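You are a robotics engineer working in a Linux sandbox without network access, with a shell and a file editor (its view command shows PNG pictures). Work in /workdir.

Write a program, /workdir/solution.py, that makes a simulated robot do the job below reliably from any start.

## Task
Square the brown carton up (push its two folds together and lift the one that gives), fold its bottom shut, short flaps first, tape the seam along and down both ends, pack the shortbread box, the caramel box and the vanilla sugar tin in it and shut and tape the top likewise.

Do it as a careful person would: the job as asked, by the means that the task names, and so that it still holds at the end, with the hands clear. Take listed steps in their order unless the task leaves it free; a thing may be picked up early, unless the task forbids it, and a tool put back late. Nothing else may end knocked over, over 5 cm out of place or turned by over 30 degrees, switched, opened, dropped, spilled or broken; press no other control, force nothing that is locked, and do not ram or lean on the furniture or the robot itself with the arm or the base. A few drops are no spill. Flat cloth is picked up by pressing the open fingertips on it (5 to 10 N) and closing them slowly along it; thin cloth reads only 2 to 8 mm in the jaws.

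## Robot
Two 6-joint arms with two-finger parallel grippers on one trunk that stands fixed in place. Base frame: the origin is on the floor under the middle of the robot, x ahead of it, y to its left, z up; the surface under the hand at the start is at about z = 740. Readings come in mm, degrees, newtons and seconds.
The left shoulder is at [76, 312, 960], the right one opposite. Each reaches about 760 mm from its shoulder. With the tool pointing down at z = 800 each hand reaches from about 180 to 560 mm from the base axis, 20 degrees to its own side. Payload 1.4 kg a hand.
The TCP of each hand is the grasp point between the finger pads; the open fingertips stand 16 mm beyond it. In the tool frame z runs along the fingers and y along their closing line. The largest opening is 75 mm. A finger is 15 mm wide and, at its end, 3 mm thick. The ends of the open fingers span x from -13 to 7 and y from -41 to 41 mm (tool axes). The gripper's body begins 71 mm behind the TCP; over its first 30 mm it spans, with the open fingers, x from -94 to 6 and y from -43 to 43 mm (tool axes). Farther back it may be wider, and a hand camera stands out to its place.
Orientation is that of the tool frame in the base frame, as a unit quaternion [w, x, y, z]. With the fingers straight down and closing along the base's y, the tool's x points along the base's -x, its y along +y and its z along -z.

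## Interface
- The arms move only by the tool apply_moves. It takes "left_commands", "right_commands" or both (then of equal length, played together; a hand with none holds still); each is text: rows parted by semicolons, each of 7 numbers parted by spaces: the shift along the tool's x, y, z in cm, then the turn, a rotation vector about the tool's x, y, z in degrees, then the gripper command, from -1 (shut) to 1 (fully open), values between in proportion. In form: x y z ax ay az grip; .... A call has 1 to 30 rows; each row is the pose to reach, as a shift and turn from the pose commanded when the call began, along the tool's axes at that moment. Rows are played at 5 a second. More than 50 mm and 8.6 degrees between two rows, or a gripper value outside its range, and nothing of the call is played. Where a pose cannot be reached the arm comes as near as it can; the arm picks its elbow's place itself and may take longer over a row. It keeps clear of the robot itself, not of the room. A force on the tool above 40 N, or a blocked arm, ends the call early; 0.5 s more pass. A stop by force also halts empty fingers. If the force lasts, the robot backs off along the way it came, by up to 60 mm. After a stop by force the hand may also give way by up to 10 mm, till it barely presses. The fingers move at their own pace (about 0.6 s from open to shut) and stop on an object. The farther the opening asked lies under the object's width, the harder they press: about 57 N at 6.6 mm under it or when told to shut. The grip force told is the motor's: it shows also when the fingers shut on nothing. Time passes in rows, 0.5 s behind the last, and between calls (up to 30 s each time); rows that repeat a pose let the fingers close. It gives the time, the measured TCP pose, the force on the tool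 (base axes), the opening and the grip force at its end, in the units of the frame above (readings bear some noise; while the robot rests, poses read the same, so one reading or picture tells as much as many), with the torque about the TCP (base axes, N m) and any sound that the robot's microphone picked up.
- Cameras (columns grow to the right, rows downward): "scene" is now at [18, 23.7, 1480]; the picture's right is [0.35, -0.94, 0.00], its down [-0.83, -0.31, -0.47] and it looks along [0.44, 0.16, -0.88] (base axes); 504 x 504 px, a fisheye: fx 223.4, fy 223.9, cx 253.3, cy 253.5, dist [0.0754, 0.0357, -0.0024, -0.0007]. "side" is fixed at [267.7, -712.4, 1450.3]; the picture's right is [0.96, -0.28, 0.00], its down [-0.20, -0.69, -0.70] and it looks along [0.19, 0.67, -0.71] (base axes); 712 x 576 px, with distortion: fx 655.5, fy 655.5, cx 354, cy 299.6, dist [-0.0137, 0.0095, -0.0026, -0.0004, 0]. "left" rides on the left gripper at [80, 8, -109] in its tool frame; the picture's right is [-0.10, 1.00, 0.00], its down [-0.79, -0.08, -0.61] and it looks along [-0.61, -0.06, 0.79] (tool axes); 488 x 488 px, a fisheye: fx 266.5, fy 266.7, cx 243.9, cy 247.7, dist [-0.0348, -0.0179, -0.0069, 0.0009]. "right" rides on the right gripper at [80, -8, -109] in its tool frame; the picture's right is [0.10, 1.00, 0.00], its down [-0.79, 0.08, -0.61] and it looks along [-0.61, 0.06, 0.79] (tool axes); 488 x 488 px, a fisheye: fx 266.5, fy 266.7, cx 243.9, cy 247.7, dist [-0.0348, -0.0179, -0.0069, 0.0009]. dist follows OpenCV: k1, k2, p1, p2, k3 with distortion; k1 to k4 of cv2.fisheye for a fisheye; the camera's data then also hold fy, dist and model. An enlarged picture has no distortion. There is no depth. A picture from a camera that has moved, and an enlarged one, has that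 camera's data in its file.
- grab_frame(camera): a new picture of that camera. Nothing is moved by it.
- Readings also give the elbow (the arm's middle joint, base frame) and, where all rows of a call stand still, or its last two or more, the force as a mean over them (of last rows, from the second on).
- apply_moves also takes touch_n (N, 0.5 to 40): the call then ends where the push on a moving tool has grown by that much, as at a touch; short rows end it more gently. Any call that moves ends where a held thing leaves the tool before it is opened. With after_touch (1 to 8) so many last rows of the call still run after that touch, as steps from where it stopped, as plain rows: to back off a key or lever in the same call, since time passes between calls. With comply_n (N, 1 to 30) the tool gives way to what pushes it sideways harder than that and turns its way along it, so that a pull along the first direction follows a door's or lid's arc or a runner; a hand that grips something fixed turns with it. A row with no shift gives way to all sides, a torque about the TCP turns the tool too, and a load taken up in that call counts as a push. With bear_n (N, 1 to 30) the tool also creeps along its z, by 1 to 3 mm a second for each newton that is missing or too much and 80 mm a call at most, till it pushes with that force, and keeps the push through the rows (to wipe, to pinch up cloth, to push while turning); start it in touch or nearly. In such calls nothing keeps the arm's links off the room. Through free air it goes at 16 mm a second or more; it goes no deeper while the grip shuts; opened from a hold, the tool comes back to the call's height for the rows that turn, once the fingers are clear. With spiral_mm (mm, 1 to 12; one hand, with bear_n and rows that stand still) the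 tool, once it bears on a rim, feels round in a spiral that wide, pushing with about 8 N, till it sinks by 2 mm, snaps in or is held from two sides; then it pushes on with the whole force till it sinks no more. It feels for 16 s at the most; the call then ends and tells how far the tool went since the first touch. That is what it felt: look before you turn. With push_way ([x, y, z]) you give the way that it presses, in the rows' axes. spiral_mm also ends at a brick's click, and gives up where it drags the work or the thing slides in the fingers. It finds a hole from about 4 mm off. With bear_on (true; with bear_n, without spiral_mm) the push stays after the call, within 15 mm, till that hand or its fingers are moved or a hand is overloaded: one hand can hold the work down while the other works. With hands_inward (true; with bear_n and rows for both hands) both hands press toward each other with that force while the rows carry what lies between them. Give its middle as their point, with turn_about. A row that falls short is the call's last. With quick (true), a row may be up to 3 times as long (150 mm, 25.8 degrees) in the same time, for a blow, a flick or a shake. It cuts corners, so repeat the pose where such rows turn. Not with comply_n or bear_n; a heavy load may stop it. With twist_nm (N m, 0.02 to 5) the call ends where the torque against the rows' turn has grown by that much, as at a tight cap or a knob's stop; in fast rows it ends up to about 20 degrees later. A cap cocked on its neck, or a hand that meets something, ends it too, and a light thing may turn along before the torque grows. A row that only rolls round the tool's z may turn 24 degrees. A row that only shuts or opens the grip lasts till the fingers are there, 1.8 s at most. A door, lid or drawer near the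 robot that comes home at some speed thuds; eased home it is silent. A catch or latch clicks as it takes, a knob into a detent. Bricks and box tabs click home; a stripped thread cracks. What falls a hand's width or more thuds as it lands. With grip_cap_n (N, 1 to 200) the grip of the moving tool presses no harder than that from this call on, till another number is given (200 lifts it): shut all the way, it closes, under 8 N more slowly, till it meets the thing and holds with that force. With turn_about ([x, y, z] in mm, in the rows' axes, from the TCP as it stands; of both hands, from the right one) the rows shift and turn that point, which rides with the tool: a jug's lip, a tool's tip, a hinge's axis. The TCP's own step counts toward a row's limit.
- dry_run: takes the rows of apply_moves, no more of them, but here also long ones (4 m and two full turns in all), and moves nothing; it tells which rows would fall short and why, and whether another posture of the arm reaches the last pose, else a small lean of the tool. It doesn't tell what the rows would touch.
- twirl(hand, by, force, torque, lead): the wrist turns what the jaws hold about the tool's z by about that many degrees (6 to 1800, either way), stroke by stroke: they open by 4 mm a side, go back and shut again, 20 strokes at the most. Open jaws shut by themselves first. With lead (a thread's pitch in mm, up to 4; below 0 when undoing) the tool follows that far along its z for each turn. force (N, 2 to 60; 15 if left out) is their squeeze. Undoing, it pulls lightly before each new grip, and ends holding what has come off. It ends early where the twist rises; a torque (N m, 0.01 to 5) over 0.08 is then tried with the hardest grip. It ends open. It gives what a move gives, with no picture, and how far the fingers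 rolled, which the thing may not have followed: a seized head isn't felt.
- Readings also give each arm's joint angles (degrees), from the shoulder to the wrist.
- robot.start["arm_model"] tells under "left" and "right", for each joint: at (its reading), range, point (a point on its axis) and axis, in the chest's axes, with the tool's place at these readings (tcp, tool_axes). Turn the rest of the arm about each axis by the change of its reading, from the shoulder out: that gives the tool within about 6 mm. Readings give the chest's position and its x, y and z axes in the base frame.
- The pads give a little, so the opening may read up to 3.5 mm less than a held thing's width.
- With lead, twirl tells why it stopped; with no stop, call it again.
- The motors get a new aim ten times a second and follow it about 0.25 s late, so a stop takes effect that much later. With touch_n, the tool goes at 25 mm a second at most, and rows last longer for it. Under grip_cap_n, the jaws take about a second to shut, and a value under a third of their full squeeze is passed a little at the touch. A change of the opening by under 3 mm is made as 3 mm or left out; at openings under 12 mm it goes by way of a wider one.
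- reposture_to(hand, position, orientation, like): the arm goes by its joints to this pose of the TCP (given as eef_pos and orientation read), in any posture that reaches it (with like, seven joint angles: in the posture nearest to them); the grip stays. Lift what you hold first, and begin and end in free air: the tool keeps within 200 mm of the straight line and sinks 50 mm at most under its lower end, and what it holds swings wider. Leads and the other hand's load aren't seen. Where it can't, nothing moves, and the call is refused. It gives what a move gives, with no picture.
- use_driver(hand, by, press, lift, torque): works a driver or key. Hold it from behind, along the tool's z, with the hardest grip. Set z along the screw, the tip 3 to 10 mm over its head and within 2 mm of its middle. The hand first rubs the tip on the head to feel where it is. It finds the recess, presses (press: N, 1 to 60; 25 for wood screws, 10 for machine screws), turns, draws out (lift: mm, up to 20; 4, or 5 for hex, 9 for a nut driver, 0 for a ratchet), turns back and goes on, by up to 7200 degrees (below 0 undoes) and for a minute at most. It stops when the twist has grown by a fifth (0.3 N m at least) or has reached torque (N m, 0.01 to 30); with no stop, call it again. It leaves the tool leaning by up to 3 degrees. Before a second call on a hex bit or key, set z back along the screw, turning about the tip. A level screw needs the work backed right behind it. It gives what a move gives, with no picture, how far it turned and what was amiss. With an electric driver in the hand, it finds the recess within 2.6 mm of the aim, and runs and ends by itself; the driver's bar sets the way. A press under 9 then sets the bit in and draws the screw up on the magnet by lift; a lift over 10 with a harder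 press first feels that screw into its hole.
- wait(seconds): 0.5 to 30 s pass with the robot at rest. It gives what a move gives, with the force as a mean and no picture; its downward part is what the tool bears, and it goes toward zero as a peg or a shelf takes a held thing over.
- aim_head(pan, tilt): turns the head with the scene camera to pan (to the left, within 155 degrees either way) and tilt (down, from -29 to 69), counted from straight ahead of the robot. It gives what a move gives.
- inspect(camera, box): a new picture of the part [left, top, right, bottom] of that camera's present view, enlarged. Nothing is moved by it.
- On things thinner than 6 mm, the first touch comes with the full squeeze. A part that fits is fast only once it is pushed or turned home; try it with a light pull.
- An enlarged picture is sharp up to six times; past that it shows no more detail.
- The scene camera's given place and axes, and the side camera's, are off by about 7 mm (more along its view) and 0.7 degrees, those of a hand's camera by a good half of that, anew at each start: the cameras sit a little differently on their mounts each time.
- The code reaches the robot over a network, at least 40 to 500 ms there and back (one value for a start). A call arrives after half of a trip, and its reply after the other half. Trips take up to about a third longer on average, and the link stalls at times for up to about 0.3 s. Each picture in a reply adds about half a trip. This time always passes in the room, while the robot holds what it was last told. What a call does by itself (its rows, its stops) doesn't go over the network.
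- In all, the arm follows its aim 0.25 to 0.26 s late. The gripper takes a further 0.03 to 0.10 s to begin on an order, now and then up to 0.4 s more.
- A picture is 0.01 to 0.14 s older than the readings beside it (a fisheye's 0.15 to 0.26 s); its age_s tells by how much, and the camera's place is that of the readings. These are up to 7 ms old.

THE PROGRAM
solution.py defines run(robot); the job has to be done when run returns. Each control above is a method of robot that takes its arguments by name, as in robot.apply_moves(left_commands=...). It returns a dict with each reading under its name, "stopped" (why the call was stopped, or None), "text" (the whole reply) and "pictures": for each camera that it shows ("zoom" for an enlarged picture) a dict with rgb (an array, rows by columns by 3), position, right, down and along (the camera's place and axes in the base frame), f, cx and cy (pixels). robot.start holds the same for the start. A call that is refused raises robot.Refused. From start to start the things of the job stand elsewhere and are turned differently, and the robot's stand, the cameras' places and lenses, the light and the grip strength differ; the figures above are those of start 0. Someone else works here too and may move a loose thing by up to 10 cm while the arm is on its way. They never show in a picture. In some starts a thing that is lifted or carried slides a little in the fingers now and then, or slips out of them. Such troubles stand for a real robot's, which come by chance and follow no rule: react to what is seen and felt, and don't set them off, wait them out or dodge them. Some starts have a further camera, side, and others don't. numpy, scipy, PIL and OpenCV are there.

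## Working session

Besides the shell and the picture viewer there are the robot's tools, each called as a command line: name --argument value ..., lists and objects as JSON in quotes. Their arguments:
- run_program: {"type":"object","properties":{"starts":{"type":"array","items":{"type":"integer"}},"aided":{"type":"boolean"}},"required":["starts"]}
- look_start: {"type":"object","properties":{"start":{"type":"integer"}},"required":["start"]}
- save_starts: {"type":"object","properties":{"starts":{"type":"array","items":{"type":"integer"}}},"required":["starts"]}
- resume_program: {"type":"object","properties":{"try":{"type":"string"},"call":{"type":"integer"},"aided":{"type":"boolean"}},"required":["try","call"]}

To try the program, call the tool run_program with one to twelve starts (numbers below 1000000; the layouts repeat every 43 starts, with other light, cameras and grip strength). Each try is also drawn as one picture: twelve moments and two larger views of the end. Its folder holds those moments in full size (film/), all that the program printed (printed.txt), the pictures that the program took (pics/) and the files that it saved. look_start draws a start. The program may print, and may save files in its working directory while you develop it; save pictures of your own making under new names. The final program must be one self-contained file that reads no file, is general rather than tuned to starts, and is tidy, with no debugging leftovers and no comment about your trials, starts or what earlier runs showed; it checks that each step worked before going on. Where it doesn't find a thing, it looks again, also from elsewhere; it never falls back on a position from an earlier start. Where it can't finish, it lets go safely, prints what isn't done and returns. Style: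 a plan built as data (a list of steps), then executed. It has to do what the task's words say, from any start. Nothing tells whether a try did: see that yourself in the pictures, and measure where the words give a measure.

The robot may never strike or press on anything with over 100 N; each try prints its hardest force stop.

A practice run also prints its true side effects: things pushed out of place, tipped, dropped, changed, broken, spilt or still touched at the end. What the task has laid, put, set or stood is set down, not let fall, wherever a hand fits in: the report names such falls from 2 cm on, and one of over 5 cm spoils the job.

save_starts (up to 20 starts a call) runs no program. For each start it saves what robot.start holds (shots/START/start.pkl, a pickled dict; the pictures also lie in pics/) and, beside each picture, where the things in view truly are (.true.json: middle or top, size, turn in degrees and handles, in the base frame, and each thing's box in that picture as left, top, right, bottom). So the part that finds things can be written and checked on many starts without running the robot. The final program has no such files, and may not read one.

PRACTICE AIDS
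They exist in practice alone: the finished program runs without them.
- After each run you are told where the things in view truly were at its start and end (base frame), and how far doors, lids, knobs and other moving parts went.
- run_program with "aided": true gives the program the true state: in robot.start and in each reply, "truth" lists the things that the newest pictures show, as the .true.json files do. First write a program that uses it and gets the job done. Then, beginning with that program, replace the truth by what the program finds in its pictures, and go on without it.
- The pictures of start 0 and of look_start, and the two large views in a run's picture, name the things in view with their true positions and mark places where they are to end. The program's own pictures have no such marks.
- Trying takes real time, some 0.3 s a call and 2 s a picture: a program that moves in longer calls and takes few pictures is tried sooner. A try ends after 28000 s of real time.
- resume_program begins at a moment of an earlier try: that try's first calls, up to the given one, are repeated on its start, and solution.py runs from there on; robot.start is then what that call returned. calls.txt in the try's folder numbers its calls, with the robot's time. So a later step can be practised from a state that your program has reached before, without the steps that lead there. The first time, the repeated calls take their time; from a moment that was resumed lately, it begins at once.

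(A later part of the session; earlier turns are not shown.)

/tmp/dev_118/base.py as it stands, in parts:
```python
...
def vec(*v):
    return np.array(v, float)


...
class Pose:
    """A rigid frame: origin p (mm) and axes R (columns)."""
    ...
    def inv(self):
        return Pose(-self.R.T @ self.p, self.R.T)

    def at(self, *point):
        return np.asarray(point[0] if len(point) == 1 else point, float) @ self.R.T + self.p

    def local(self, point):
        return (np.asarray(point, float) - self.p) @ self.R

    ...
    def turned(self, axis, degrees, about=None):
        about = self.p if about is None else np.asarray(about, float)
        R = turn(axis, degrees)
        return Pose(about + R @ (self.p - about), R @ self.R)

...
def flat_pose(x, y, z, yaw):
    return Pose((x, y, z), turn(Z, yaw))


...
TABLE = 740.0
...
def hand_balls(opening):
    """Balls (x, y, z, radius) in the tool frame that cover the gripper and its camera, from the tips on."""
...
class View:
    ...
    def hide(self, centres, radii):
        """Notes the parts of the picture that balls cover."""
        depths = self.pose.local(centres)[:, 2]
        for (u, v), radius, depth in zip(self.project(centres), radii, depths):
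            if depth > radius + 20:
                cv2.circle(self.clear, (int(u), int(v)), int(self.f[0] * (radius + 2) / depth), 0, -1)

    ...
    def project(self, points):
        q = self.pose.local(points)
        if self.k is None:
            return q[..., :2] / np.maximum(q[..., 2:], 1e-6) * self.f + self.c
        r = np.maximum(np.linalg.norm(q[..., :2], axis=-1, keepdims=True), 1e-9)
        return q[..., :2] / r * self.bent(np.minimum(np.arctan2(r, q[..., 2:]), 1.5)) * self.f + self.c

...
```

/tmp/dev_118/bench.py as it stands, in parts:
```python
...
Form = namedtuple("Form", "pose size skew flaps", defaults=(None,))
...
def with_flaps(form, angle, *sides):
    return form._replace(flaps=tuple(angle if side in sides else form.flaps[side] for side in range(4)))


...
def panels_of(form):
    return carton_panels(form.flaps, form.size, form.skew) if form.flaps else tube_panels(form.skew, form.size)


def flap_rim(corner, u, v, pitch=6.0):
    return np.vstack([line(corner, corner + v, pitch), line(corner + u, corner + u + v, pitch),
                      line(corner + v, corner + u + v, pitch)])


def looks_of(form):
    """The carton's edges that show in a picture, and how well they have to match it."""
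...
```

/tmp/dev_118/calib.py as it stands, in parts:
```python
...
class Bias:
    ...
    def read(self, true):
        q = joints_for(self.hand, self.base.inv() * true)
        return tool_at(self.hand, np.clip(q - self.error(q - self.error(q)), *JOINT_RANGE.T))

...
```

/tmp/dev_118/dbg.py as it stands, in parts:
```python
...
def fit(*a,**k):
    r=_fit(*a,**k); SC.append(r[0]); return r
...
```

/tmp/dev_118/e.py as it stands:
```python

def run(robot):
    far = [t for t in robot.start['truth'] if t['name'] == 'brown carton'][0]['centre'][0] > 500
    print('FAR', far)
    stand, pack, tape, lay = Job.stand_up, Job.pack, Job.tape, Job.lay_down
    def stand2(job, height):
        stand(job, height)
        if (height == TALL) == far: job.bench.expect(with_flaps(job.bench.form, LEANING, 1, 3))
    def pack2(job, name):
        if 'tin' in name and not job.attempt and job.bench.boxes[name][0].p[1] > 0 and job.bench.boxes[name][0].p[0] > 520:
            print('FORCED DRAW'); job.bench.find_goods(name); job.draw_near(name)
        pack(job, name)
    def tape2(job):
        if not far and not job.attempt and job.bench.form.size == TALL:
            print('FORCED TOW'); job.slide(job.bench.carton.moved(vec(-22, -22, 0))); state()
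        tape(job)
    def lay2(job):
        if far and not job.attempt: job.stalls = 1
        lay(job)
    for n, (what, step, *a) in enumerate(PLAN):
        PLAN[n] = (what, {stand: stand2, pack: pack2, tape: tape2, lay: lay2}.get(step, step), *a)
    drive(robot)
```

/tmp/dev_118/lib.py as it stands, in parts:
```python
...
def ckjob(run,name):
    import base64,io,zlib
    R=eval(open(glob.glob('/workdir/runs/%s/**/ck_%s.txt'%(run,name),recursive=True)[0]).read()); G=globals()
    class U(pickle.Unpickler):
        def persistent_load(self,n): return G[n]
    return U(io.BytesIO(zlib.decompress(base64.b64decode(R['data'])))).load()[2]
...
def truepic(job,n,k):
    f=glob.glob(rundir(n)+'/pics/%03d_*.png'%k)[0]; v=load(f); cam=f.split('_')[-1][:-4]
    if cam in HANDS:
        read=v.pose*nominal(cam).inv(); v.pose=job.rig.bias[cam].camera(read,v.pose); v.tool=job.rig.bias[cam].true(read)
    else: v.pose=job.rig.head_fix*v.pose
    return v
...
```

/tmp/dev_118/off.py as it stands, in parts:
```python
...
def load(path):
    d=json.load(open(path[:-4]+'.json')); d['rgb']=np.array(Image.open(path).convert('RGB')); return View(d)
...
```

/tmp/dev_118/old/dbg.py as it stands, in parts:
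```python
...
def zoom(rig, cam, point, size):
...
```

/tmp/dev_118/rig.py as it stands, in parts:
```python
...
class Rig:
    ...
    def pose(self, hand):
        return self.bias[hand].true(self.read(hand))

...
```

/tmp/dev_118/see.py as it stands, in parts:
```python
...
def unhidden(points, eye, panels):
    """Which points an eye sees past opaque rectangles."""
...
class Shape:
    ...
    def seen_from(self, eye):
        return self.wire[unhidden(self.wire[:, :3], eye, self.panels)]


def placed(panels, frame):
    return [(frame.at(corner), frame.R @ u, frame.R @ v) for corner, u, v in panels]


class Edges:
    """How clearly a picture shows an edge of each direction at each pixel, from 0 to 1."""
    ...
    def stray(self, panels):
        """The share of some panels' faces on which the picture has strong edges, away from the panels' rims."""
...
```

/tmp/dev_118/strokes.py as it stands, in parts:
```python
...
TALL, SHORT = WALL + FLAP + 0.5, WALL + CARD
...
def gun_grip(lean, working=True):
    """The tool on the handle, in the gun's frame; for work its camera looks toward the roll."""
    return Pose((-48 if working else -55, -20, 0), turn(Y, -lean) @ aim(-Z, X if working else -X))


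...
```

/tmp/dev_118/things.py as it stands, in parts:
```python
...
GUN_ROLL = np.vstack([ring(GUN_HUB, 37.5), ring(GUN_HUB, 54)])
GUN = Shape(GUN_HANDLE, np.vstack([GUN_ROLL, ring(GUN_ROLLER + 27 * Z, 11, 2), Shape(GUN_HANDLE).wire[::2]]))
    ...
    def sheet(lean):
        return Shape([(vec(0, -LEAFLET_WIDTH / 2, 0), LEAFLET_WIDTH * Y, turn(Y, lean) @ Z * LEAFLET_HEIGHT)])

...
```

```bash
cd /workdir/dev; grep -n "def true_grip" -B12 -A22 things.py; cat ../runs/119_start19/pics/600_right.json | head -c 600; echo; ls ../runs/119_start19 ../runs/119_start19/pics | head -50 | tr '\n' ' '; grep -h "grip 0" ../runs/11[4-9]_*/printed.txt | awk '{printf "%s%s%s ", $2,$4,","$5}' | cut -c1-2500; cat off.py | head -30
```

```text
54-    rise = np.percentile(shade[6:] - shade[:-6], 30, axis=1)
55-    return points[np.nonzero(rise > min(0.12, 0.6 * rise.max()))[0].max(), 0, 0] + 2.0
56-
57-
58-def find_leaflet(edges):
59-    def sheet(lean):
60-        return Shape([(vec(0, -LEAFLET_WIDTH / 2, 0), LEAFLET_WIDTH * Y, turn(Y, lean) @ Z * LEAFLET_HEIGHT)])
61-
62-    return max((fit(edges, sheet(lean), flat_pose(650, -150, TABLE + 2, 0), 200, 25, 12) + (lean,)
63-                for lean in range(24, 42, 3)), key=lambda result: result[0])
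64-
65-
66:def true_grip(edges, tool, grip):
67-    """The grip that the hand has on the gun, which may have slid along its handle and turned between the pads."""
68-    def gun(slide, dip, swing):
69-        return tool * grip.inv() * Pose(slide * X).turned(Y, dip, grip.p).turned(Z, swing, grip.p)
70-
71-    best = np.zeros(3)
72-    for step, reach in ((3.0, 6), (1.0, 3), (0.4, 2)):
73-        rows = best + step * vec(1, 0.8, 0.6) * list(product(range(-reach, reach + 1), repeat=3))
74-        poses = [gun(*row) for row in rows]
75-        scores = edges.at(np.array([pose.at(GUN_ROLL[:, :3]) for pose in poses]),
76-                          np.array([GUN_ROLL[:, 3:] @ pose.R.T for pose in poses]), 0.6 * step)
77-        best = rows[scores.argmax()]
78-    return scores.max(), gun(*best).inv() * tool
{"position": [388.2, -290.8, 988.9], "right": [-0.6276, 0.7669, -0.1338], "down": [-0.2157, -0.0061, 0.9765], "along": [0.748, 0.6417, 0.1693], "f": 266.5, "cx": 243.9, "cy": 247.7, "fy": 266.7, "dist": [-0.0348, -0.0179, -0.0069, 0.0009], "model": "fisheye", "age_s": 0.204}
../runs/119_start19: calls.txt ck_1.txt ck_10.txt ck_11.txt ck_12.txt ck_13.txt ck_14.txt ck_15.txt ck_16.txt ck_17.txt ck_18.txt ck_19.txt ck_2.txt ck_20.txt ck_21.txt ck_22.txt ck_23.txt ck_3.txt ck_4.txt ck_5.txt ck_6.txt ck_7.txt ck_8.txt ck_9.txt film film.png pics printed.txt solution.py  ../runs/119_start19/pics: 000_left.json 000_left.png 000_right.json 000_right.png 000_scene.json 000_scene.png 000_side.json 000_side.png 005_scene.json 005_scene.png 006_zoom.json 006_zoom.png 007_zoom.json 007_zoom.png 008_zoom.json 008_zoom.png 012_left.json 012_left.png 0.28(11,13) 0.78(1,2) 0.82(0,0) 0.81(0,0) 0.79(0,1) 0.16(3,6) 0.82(1,1) 0.78(0,0) 0.81(0,0) 0.84(1,1) 0.82(3,0) 0.80(0,0) 0.83(1,0) 0.84(1,1)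 0.19(21,17) 0.47(16,15) 0.80(0,2) 0.78(0,0) 0.77(0,0) 0.76(0,1) 0.47(14,14) 0.79(1,1) 0.80(0,0) 0.78(0,0) 0.78(0,0) 0.28(14,17) 0.18(21,10) 0.75(1,1) 0.72(0,0) 0.74(1,0) 0.75(2,2) 0.75(4,0) 0.71(0,0) 0.73(1,1) 0.73(0,1) 0.78(2,1) 0.71(0,0) 0.75(1,0) 0.75(0,1) 0.74(3,2) 0.71(0,0) 0.74(0,0) 0.73(1,1) 0.75(3,2) 0.70(0,0) 0.74(1,0) 0.74(1,1) 0.18(7,11) 0.76(1,1) 0.73(0,0) 0.74(0,1) 0.75(0,1) 0.75(2,1) 0.73(0,0) 0.72(0,0) 0.74(0,1) 0.27(21,8) 0.23(2,5) 0.82(1,6) 0.80(0,0) 0.76(1,0) 0.79(0,0) 0.80(1,2) 0.81(0,0) 0.78(0,0) 0.79(1,3) 0.23(1,5) 0.23(21,13) 0.78(1,1) 0.77(0,0) 0.81(0,0) 0.82(1,0) 0.73(9,3) 0.71(0,0) 0.75(0,1) 0.74(1,1) 0.20(1,6) 0.23(15,15) 0.74(1,0) 0.72(0,1) 0.76(0,0) 0.79(0,1) 0.21(4,7) 0.83(1,1) 0.79(0,0) 0.82(0,0) 0.78(0,0) 0.44(2,18) 0.84(2,1) 0.81(0,0) 0.83(0,0) 0.80(0,1) 0.48(16,15) 0.82(0,1) 0.80(0,0) 0.82(0,0) 0.78(1,1) 0.24(12,11) 0.19(15,10) 0.74(1,1) 0.69(0,0) 0.73(0,0) 0.78(0,0) 0.25(20,16) 0.83(1,1) 0.80(0,0) 0.82(0,0) 0.82(4,0) 0.18(17,20) 0.80(7,2) 0.74(0,1) 0.76(1,0) 0.73(0,1) 0.25(17,13) 0.15(11,9) 0.74(1,1) 0.72(0,1) 0.75(0,0) 0.75(1,1) 0.19(18,7) 0.73(3,2) 0.70(0,0) 0.70(0,0) 0.80(0,1) 0.70(7,1) 0.66(0,0) 0.65(1,1) 0.74(0,0) 0.16(3,6) 0.32(14,16) 0.71(2,2) 0.66(0,0) 0.68(0,0) 0.75(0,1) 0.70(2,7) 0.68(0,0) 0.70(0,0) 0.72(7,1) 0.39(2,17) 0.17(15,13) 0.80(5,1) 0.81(0,0) 0.82(0,0) 0.76(0,0) 0.85(7,4) 0.27(2,10) 0.20(21,5) 0.15(15,19) 0.15(6,16) 0.74(0,1) 0.76(0,0) 0.79(0,0) 0.73(0,1) 
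import json,glob,os,sys
from base import *
from PIL import Image, ImageDraw
np.set_printoptions(precision=1,suppress=True,linewidth=200)
def rundir(n): return glob.glob('/workdir/runs/%03d_*'%n)[0]
def load(path):
    d=json.load(open(path[:-4]+'.json')); d['rgb']=np.array(Image.open(path).convert('RGB')); return View(d)
def pic(n,k,cam='*'): return load(glob.glob(rundir(n)+'/pics/%03d_%s.png'%(k,cam))[0])
def rect(v,frame,xs,ys,scale=2,grid=20):
    """rectify on frame's xy plane; image right=+x, down=+y"""
    gx,gy=np.meshgrid(np.arange(xs[0],xs[1],1/scale),np.arange(ys[0],ys[1],1/scale))
    im=Image.fromarray(v.sample(frame.at(np.stack([gx,gy,0*gx],-1))))
    d=ImageDraw.Draw(im,'RGBA')
    if grid:
        for x in range(int(math.ceil(xs[0]/grid))*grid,int(xs[1]),grid):
            d.line([((x-xs[0])*scale,0),((x-xs[0])*scale,im.height)],fill=(0,255,255,160 if x==0 else 60)); d.text(((x-xs[0])*scale+2,0),str(x),fill=(255,255,0))
        for y in range(int(math.ceil(ys[0]/grid))*grid,int(ys[1]),grid):
            d.line([(0,(y-ys[0])*scale),(im.width,(y-ys[0])*scale)],fill=(0,255,255,160 if y==0 else 60)); d.text((0,(y-ys[0])*scale+1),str(y),fill=(255,255,0))
    return im
def sheet(ims,cols=3,out='/tmp/a.png'):
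    ims=[Image.fromarray(i) if isinstance(i,np.ndarray) else i for i in ims]
    w=max(i.width for i in ims); h=max(i.height for i in ims)
    W=Image.new('RGB',(w*min(cols,len(ims)),h*((len(ims)+cols-1)//cols)))
    for k,i in enumerate(ims): W.paste(i,(w*(k%cols),h*(k//cols)))
    W.save(out)
import pickle
STARTS=[0,1,2,4,5,6,7,9,13,14,16]
def data(s): return pickle.load(open('/workdir/runs/054_start%d/cal.pkl'%s,'rb'))
```

```bash
cd /workdir/dev; sed -n 14,45p things.py; cat > t.py <<'EOF'
from lib import *
import lib
job=ckjob('119_start19','23'); lib.rundir=lambda n:'/workdir/runs/119_start19'
grip=gun_grip(15); ims=[]
def wide(edges,tool,grip,wire):
    def gun(slide, dip, swing):
        return tool * grip.inv() * Pose(slide * X).turned(Y, dip, grip.p).turned(Z, swing, grip.p)
    best = vec(20,0,0)
    for step, reach in ((4.0, (12,7,4)), (1.4, (3,3,3)), (0.4, (2,2,2))):
        rows = best + step * vec(1, 0.8, 0.6) * list(product(*(range(-r, r + 1) for r in reach)))
        poses = [gun(*row) for row in rows]
        scores = edges.at(np.array([pose.at(wire[:, :3]) for pose in poses]), np.array([wire[:, 3:] @ pose.R.T for pose in poses]), 0.6 * step)
        best = rows[scores.argmax()]
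    return scores.max(),best,gun(*best)
for k in (592,600,606,620):
    v=truepic(job,119,k); balls=hand_balls(20)[:20]; v.hide(v.tool.at(balls[:,:3]),balls[:,3]); e=Edges(v)
    for wire in (GUN_ROLL,GUN.wire):
        s,b,P=wide(e,v.tool,grip,wire); print(k,len(wire),'%.2f'%s,b)
        im=Image.fromarray(v.rgb); d=ImageDraw.Draw(im)
        for u in v.project(P.at(GUN.wire[:,:3])): d.point(tuple(u+.5),fill=(0,255,0))
        ims.append(im)
sheet(ims,4)
EOF
time python3 t.py
```

```text
FLAT_CARTON = Shape(wire=np.vstack(
    [line((x, a, 10), (x, b, 10)) for x in (-126, 126) for a, b in ((-260, -40), (-36, 111))]
    + [line((-126, y, 5), (126, y, 5)) for y in (-260, 111)]
    + [line((x, y, 10), (x + 75, y, 10), 4) for x in (-126, 51) for y in (-40, -36)]))
GUN_LEVEL = 29.0
GUN_HUB, GUN_ROLLER, GUN_HANDLE = vec(38.5, 6, 24), vec(143, -52, 0), block((63, 9, 16), (-85, -20, 0))
GUN_ROLL = np.vstack([ring(GUN_HUB, 37.5), ring(GUN_HUB, 54)])
GUN = Shape(GUN_HANDLE, np.vstack([GUN_ROLL, ring(GUN_ROLLER + 27 * Z, 11, 2), Shape(GUN_HANDLE).wire[::2]]))


def coloured(rgb, colour):
    """Which pixels have a colour, given as its hue, the hue's tolerance and the least saturation."""
    hue, saturation, value = cv2.split(cv2.cvtColor(rgb.astype(np.float32) / 255, cv2.COLOR_RGB2HSV))
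    return (np.abs(wrap(hue - colour[0])) < colour[1]) & (saturation > colour[2]) & (value > 0.12)


def share(view, points, colour):
    """The share of some points, as far as they can be seen, that have a colour."""
    seen = view.shows(points) & (view.sample(points, view.clear) > 0)
    return (coloured(view.sample(points), colour) & seen).sum() / max(seen.sum(), 0.3 * seen.size)


def top_share(view, pose, half, colour):
    return share(view, pose.at(level_grid((-half[0], half[0]), (-half[1], half[1]), half[2], 3)), colour)


def spot(view, colour, z):
    """The middle, taken at a height, of the patch of a colour that stands out most."""
    points = level_grid((200, 750), (-780, 520), z, 3.0)
    mask = (coloured(view.sample(points), colour) & view.shows(points)).astype(np.float32)
    patches = cv2.GaussianBlur(mask, (0, 0), 3)
    peak = (cv2.GaussianBlur(mask, (0, 0), 6) - 1.5 * cv2.GaussianBlur(mask, (0, 0), 25)).argmax()
592 116 0.85 [ 7.2  3.5 -0.2]
592 206 0.77 [7.6 3.5 0. ]
600 116 0.33 [48.  -4.   0.2]
600 206 0.24 [46.2  7.2  3.2]
606 116 0.30 [59.2 10.1  0.2]
606 206 0.20 [61.  11.5  1.3]
620 116 0.31 [62.4 13.3 -0.4]
620 206 0.22 [63.6 14.2  0.2]
real	0m5.814s
user	0m4.913s
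sys	0m0.366s
```

View /tmp/a.png

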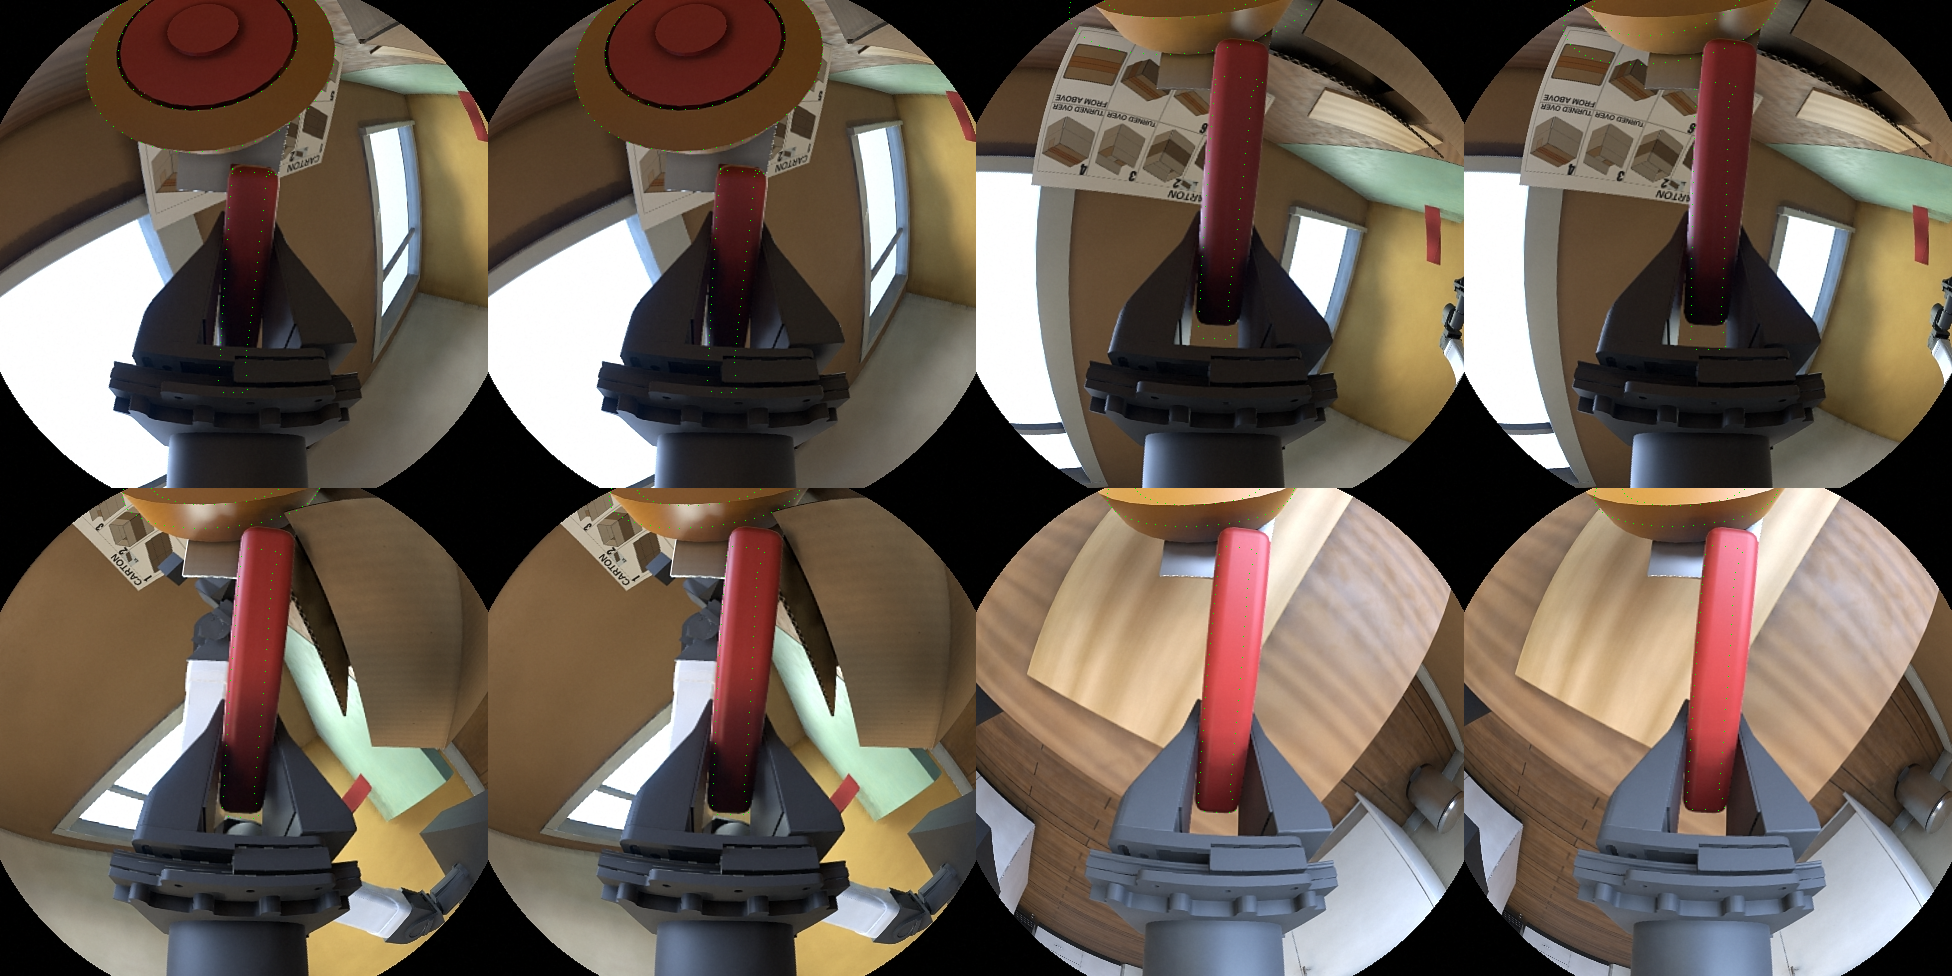

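```bash
cd /workdir/dev; cat > t.py <<'EOF'
from lib import *
import lib,re
from multiprocessing import Pool
def cases(run):
    d='/workdir/runs/'+run; L=open(d+'/printed.txt').read().split('\n')
    calls=[int(l.split()[0]) for l in open(d+'/calls.txt') if l.split()[-1] in('inspect','grab_frame')]
    pics=[f for f in sorted(glob.glob(d+'/pics/*.png'),key=lambda f:int(os.path.basename(f).split('_')[0])) if not os.path.basename(f).startswith('000')]
    if len(calls)!=len(pics): return []
    out=[]; step=None; cur=None
    for i,l in enumerate(L):
        m=re.match(r'== (\d+) .* call (\d+)',l)
        if m:
            if cur and cur[0]==i-2 and step in(5,6,7,8,9,10,17,18,19,20,21,22):
                k=max(j for j,c in enumerate(calls) if c<=int(m[2])); out.append((run,step,pics[k],*cur[1:]))
            step=int(m[1]); cur=None
        m=re.match(r'  see carton \((\S+) (\S+) (\S+)\)',l)
        if m: pose=[float(x) for x in m.groups()]
        m=re.match(r'   rest (\(.*\)) ([\d.]+)',l)
        if m: cur=i,pose,eval(m[1]),float(m[2]),dict(re.findall(r'(\w\w)=(-?\d+)',L[i+1]))
    return out
def one(c):
    run,step,f,pose,flaps,skew,T=c
    job=ckjob(run,'4'); v=load(f); v.pose=job.rig.head_fix*v.pose; e=Edges(v); H=TALL if step<12 else SHORT
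    side=[0,2,0,2,1,3][step-(5 if step<12 else 17)]; true=int(T.get((['lb','fb','rb','bb'] if step<12 else ['lt','bt','rt','ft'])[side],0))
    form=Form(flat_pose(*pose[:2],TABLE+H,pose[2]),H,skew,flaps)
    P=fit(e,looks_of(with_flaps(form,true,side))[0],form.pose,3,1.5,3)[1]; eye=P.local(v.pose.p); R=[]
    for a in range(-12,104,4):
        fo=with_flaps(form,a,side); panels=panels_of(fo); wire=flap_rim(*panels[4+side],4); wire=wire[unhidden(wire[:,:3],eye,panels)]
        at=lambda w,s:e.at(P.at(w[:,:3]),w[:,3:]@P.R.T,s) if len(w) else 0
        sh=looks_of(fo)[0]; w=sh.seen_from(eye)
        R.append((a,at(wire,1.5),at(w,1.5),e.stray(placed(panels,P)),len(wire),len(w)))
    return run,step,side,true,flaps[side],np.array(R)
C=[c for r in sorted(os.listdir('/workdir/runs')) if r[:3] in('115','116','118','119') for c in cases(r)]
print(len(C))
C+=[('119_start26',5,sorted(glob.glob('/workdir/runs/119_start26/pics/*zoom.png'))[k],[460,-230,126],(0,-6,2,-2),88,{'lb':41}) for k in ()]
pickle.dump(Pool(2).map(one,C),open('/tmp/fl.pkl','wb'))
EOF
time python3 t.py; cat > t2.py <<'EOF'
import pickle,numpy as np
D=pickle.load(open('/tmp/fl.pkl','rb'))
for name,f in dict(rim=lambda R:R[:,1],whole=lambda R:R[:,2],ws=lambda R:R[:,2]-2*R[:,3],ws4=lambda R:R[:,2]-4*R[:,3],rs=lambda R:R[:,1]-6*R[:,3],rs12=lambda R:R[:,1]-12*R[:,3],rws=lambda R:0.3*R[:,1]+R[:,2]-4*R[:,3],summ=lambda R:(R[:,2]-0.2)*R[:,5]/300-3*R[:,3]).items():
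    E=[(R[f(R).argmax(),0]-t,r[-2:],s,t) for r,s,side,t,m,R in D]
    print(name,'bad',[(int(e),r,s,t) for e,r,s,t in E if abs(e)>12],'med %.1f'%np.median([abs(e[0]) for e in E]))
EOF
python3 t2.py
```

```text
142
rim bad [(47, '10', 10, 53), (-90, '45', 7, 110), (47, '45', 10, 53), (-80, '11', 7, 104), (-87, '12', 7, 103), (47, '12', 10, 53), (47, '18', 22, 53), (-100, '95', 7, 104), (47, '95', 21, 53), (47, '15', 10, 53), (43, '15', 21, 53), (-92, '22', 7, 104), (47, '22', 9, 53), (43, '28', 5, 41), (43, '28', 21, 53), (-80, '54', 7, 104), (-49, '25', 6, 65)] med 3.0
whole bad [(-90, '45', 7, 110), (-80, '11', 7, 104), (-87, '12', 7, 103), (-36, '95', 7, 104), (-92, '22', 7, 104), (43, '28', 5, 41), (-80, '54', 7, 104), (-77, '25', 6, 65), (-54, '25', 7, 98)] med 3.0
ws bad [(-90, '45', 7, 110), (-87, '12', 7, 103), (-36, '95', 7, 104), (-92, '22', 7, 104), (-80, '54', 7, 104), (-29, '25', 6, 65)] med 3.0
ws4 bad [(-90, '45', 7, 110), (-87, '12', 7, 103), (-92, '22', 7, 104), (-80, '54', 7, 104), (-29, '25', 6, 65)] med 3.0
rs bad [(-90, '45', 7, 110), (-80, '11', 7, 104), (-87, '12', 7, 103), (-100, '95', 7, 104), (-92, '22', 7, 104), (-80, '54', 7, 104), (-49, '25', 6, 65)] med 3.0
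rs12 bad [(-90, '45', 7, 110), (-80, '11', 7, 104), (-87, '12', 7, 103), (-92, '22', 7, 104), (-80, '54', 7, 104), (-29, '25', 6, 65)] med 3.0
rws bad [(-90, '45', 7, 110), (-80, '11', 7, 104), (-87, '12', 7, 103), (-92, '22', 7, 104), (-80, '54', 7, 104), (-29, '25', 6, 65)] med 3.0
summ bad [(-90, '45', 7, 110), (-76, '54', 7, 104), (-29, '25', 6, 65)] med 3.0
real	0m27.419s
user	0m48.418s
sys	0m2.491s
```

```bash
cd /workdir/dev; wc -l *.py | tail -40; cat parts.txt; cat mk.sh; cat e.py; grep "TROUBLE\|GAVE\|ERROR" /tmp/f1.txt | uniq -c | tail -20; echo ----; grep "TROUBLE\|GAVE\|ERROR" /tmp/f2.txt | uniq -c | tail -20; pgrep -fa fake.py
```

```text
   316 base.py
   242 bench.py
   179 calib.py
   128 dbg.py
     1 dbg0.py
    22 e.py
    23 ed.py
    86 fake.py
    24 final.py
    13 forms2.py
    21 forms_data.py
   669 job.py
    25 lay.py
    53 lib.py
    13 lint.py
    11 mkworld.py
    20 mkworlds.py
    28 off.py
   372 plan.py
   229 rig.py
   144 see.py
    22 sheet.py
   358 strokes.py
     4 sub.py
    36 t.py
     5 t2.py
    17 tcal.py
    78 things.py
    16 x_fold.py
    12 x_sq.py
  3167 total
calib.py see.py things.py strokes.py bench.py plan.py job.py
#!/bin/bash
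# usage: mk.sh exp.py [run[_start] checkpoint] -> builds ../solution.py from the parts
cd /workdir/dev
cat base.py rig.py $(cat parts.txt 2>/dev/null) dbg.py > ../solution.py
if [ -n "$2" ]; then r=${2%_*}; s='*'; [[ $2 == *_* ]] && s=${2#*_}; d=$(ls -d /workdir/runs/$(printf %03d $r)_start$s); f=$(find $d -name ck_$3.txt | head -1); echo "RESUME = $(cat $f)" >> ../solution.py; echo "try $(basename $d) call $(grep -o "^{'calls':[0-9]*" $f | cut -d: -f2)"; fi
cat $1 >> ../solution.py && python3 lint.py

def run(robot):
    far = any(t['centre'][0] > 500 for t in robot.start['truth'] if t['name'] == 'brown carton')
    print('FAR', far)
    stand, pack, tape, lay = Job.stand_up, Job.pack, Job.tape, Job.lay_down
    def stand2(job, height):
        stand(job, height)
        if (height == TALL) == far: job.bench.expect(with_flaps(job.bench.form, LEANING, 1, 3))
    def pack2(job, name):
        if 'tin' in name and not job.attempt and job.bench.boxes[name][0].p[1] > 0 and job.bench.boxes[name][0].p[0] > 520:
            print('FORCED DRAW'); job.bench.find_goods(name); job.draw_near(name)
        pack(job, name)
    def tape2(job):
        if not far and not job.attempt and job.bench.form.size == TALL:
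            print('FORCED TOW'); job.slide(job.bench.carton.moved(vec(-22, -22, 0))); state()
        tape(job)
    def lay2(job):
        if far and not job.attempt: job.stalls = 1
        lay(job)
    for n, (what, step, *a) in enumerate(PLAN):
        PLAN[n] = (what, {stand: stand2, pack: pack2, tape: tape2, lay: lay2}.get(step, step), *a)
    drive(robot)
      5    2 14 pack the shortbread box TROUBLE the shortbread box is out of reach ['pack', 'relay', 'draw_near', 'draw_near']
      1    2 GAVE UP at 14 pack the shortbread box
      5    16 15 pack the caramel box TROUBLE the caramel box is out of reach ['pack', 'relay', 'draw_near', 'draw_near']
      1    16 GAVE UP at 15 pack the caramel box
      6    17 15 pack the caramel box TROUBLE the caramel box is out of reach ['pack', 'relay', 'draw_near', 'draw_near']
      1    17 GAVE UP at 15 pack the caramel box
----
      7    30 14 pack the shortbread box TROUBLE the shortbread box is out of the right arm's reach ['pack']
      1    30 GAVE UP at 14 pack the shortbread box
```

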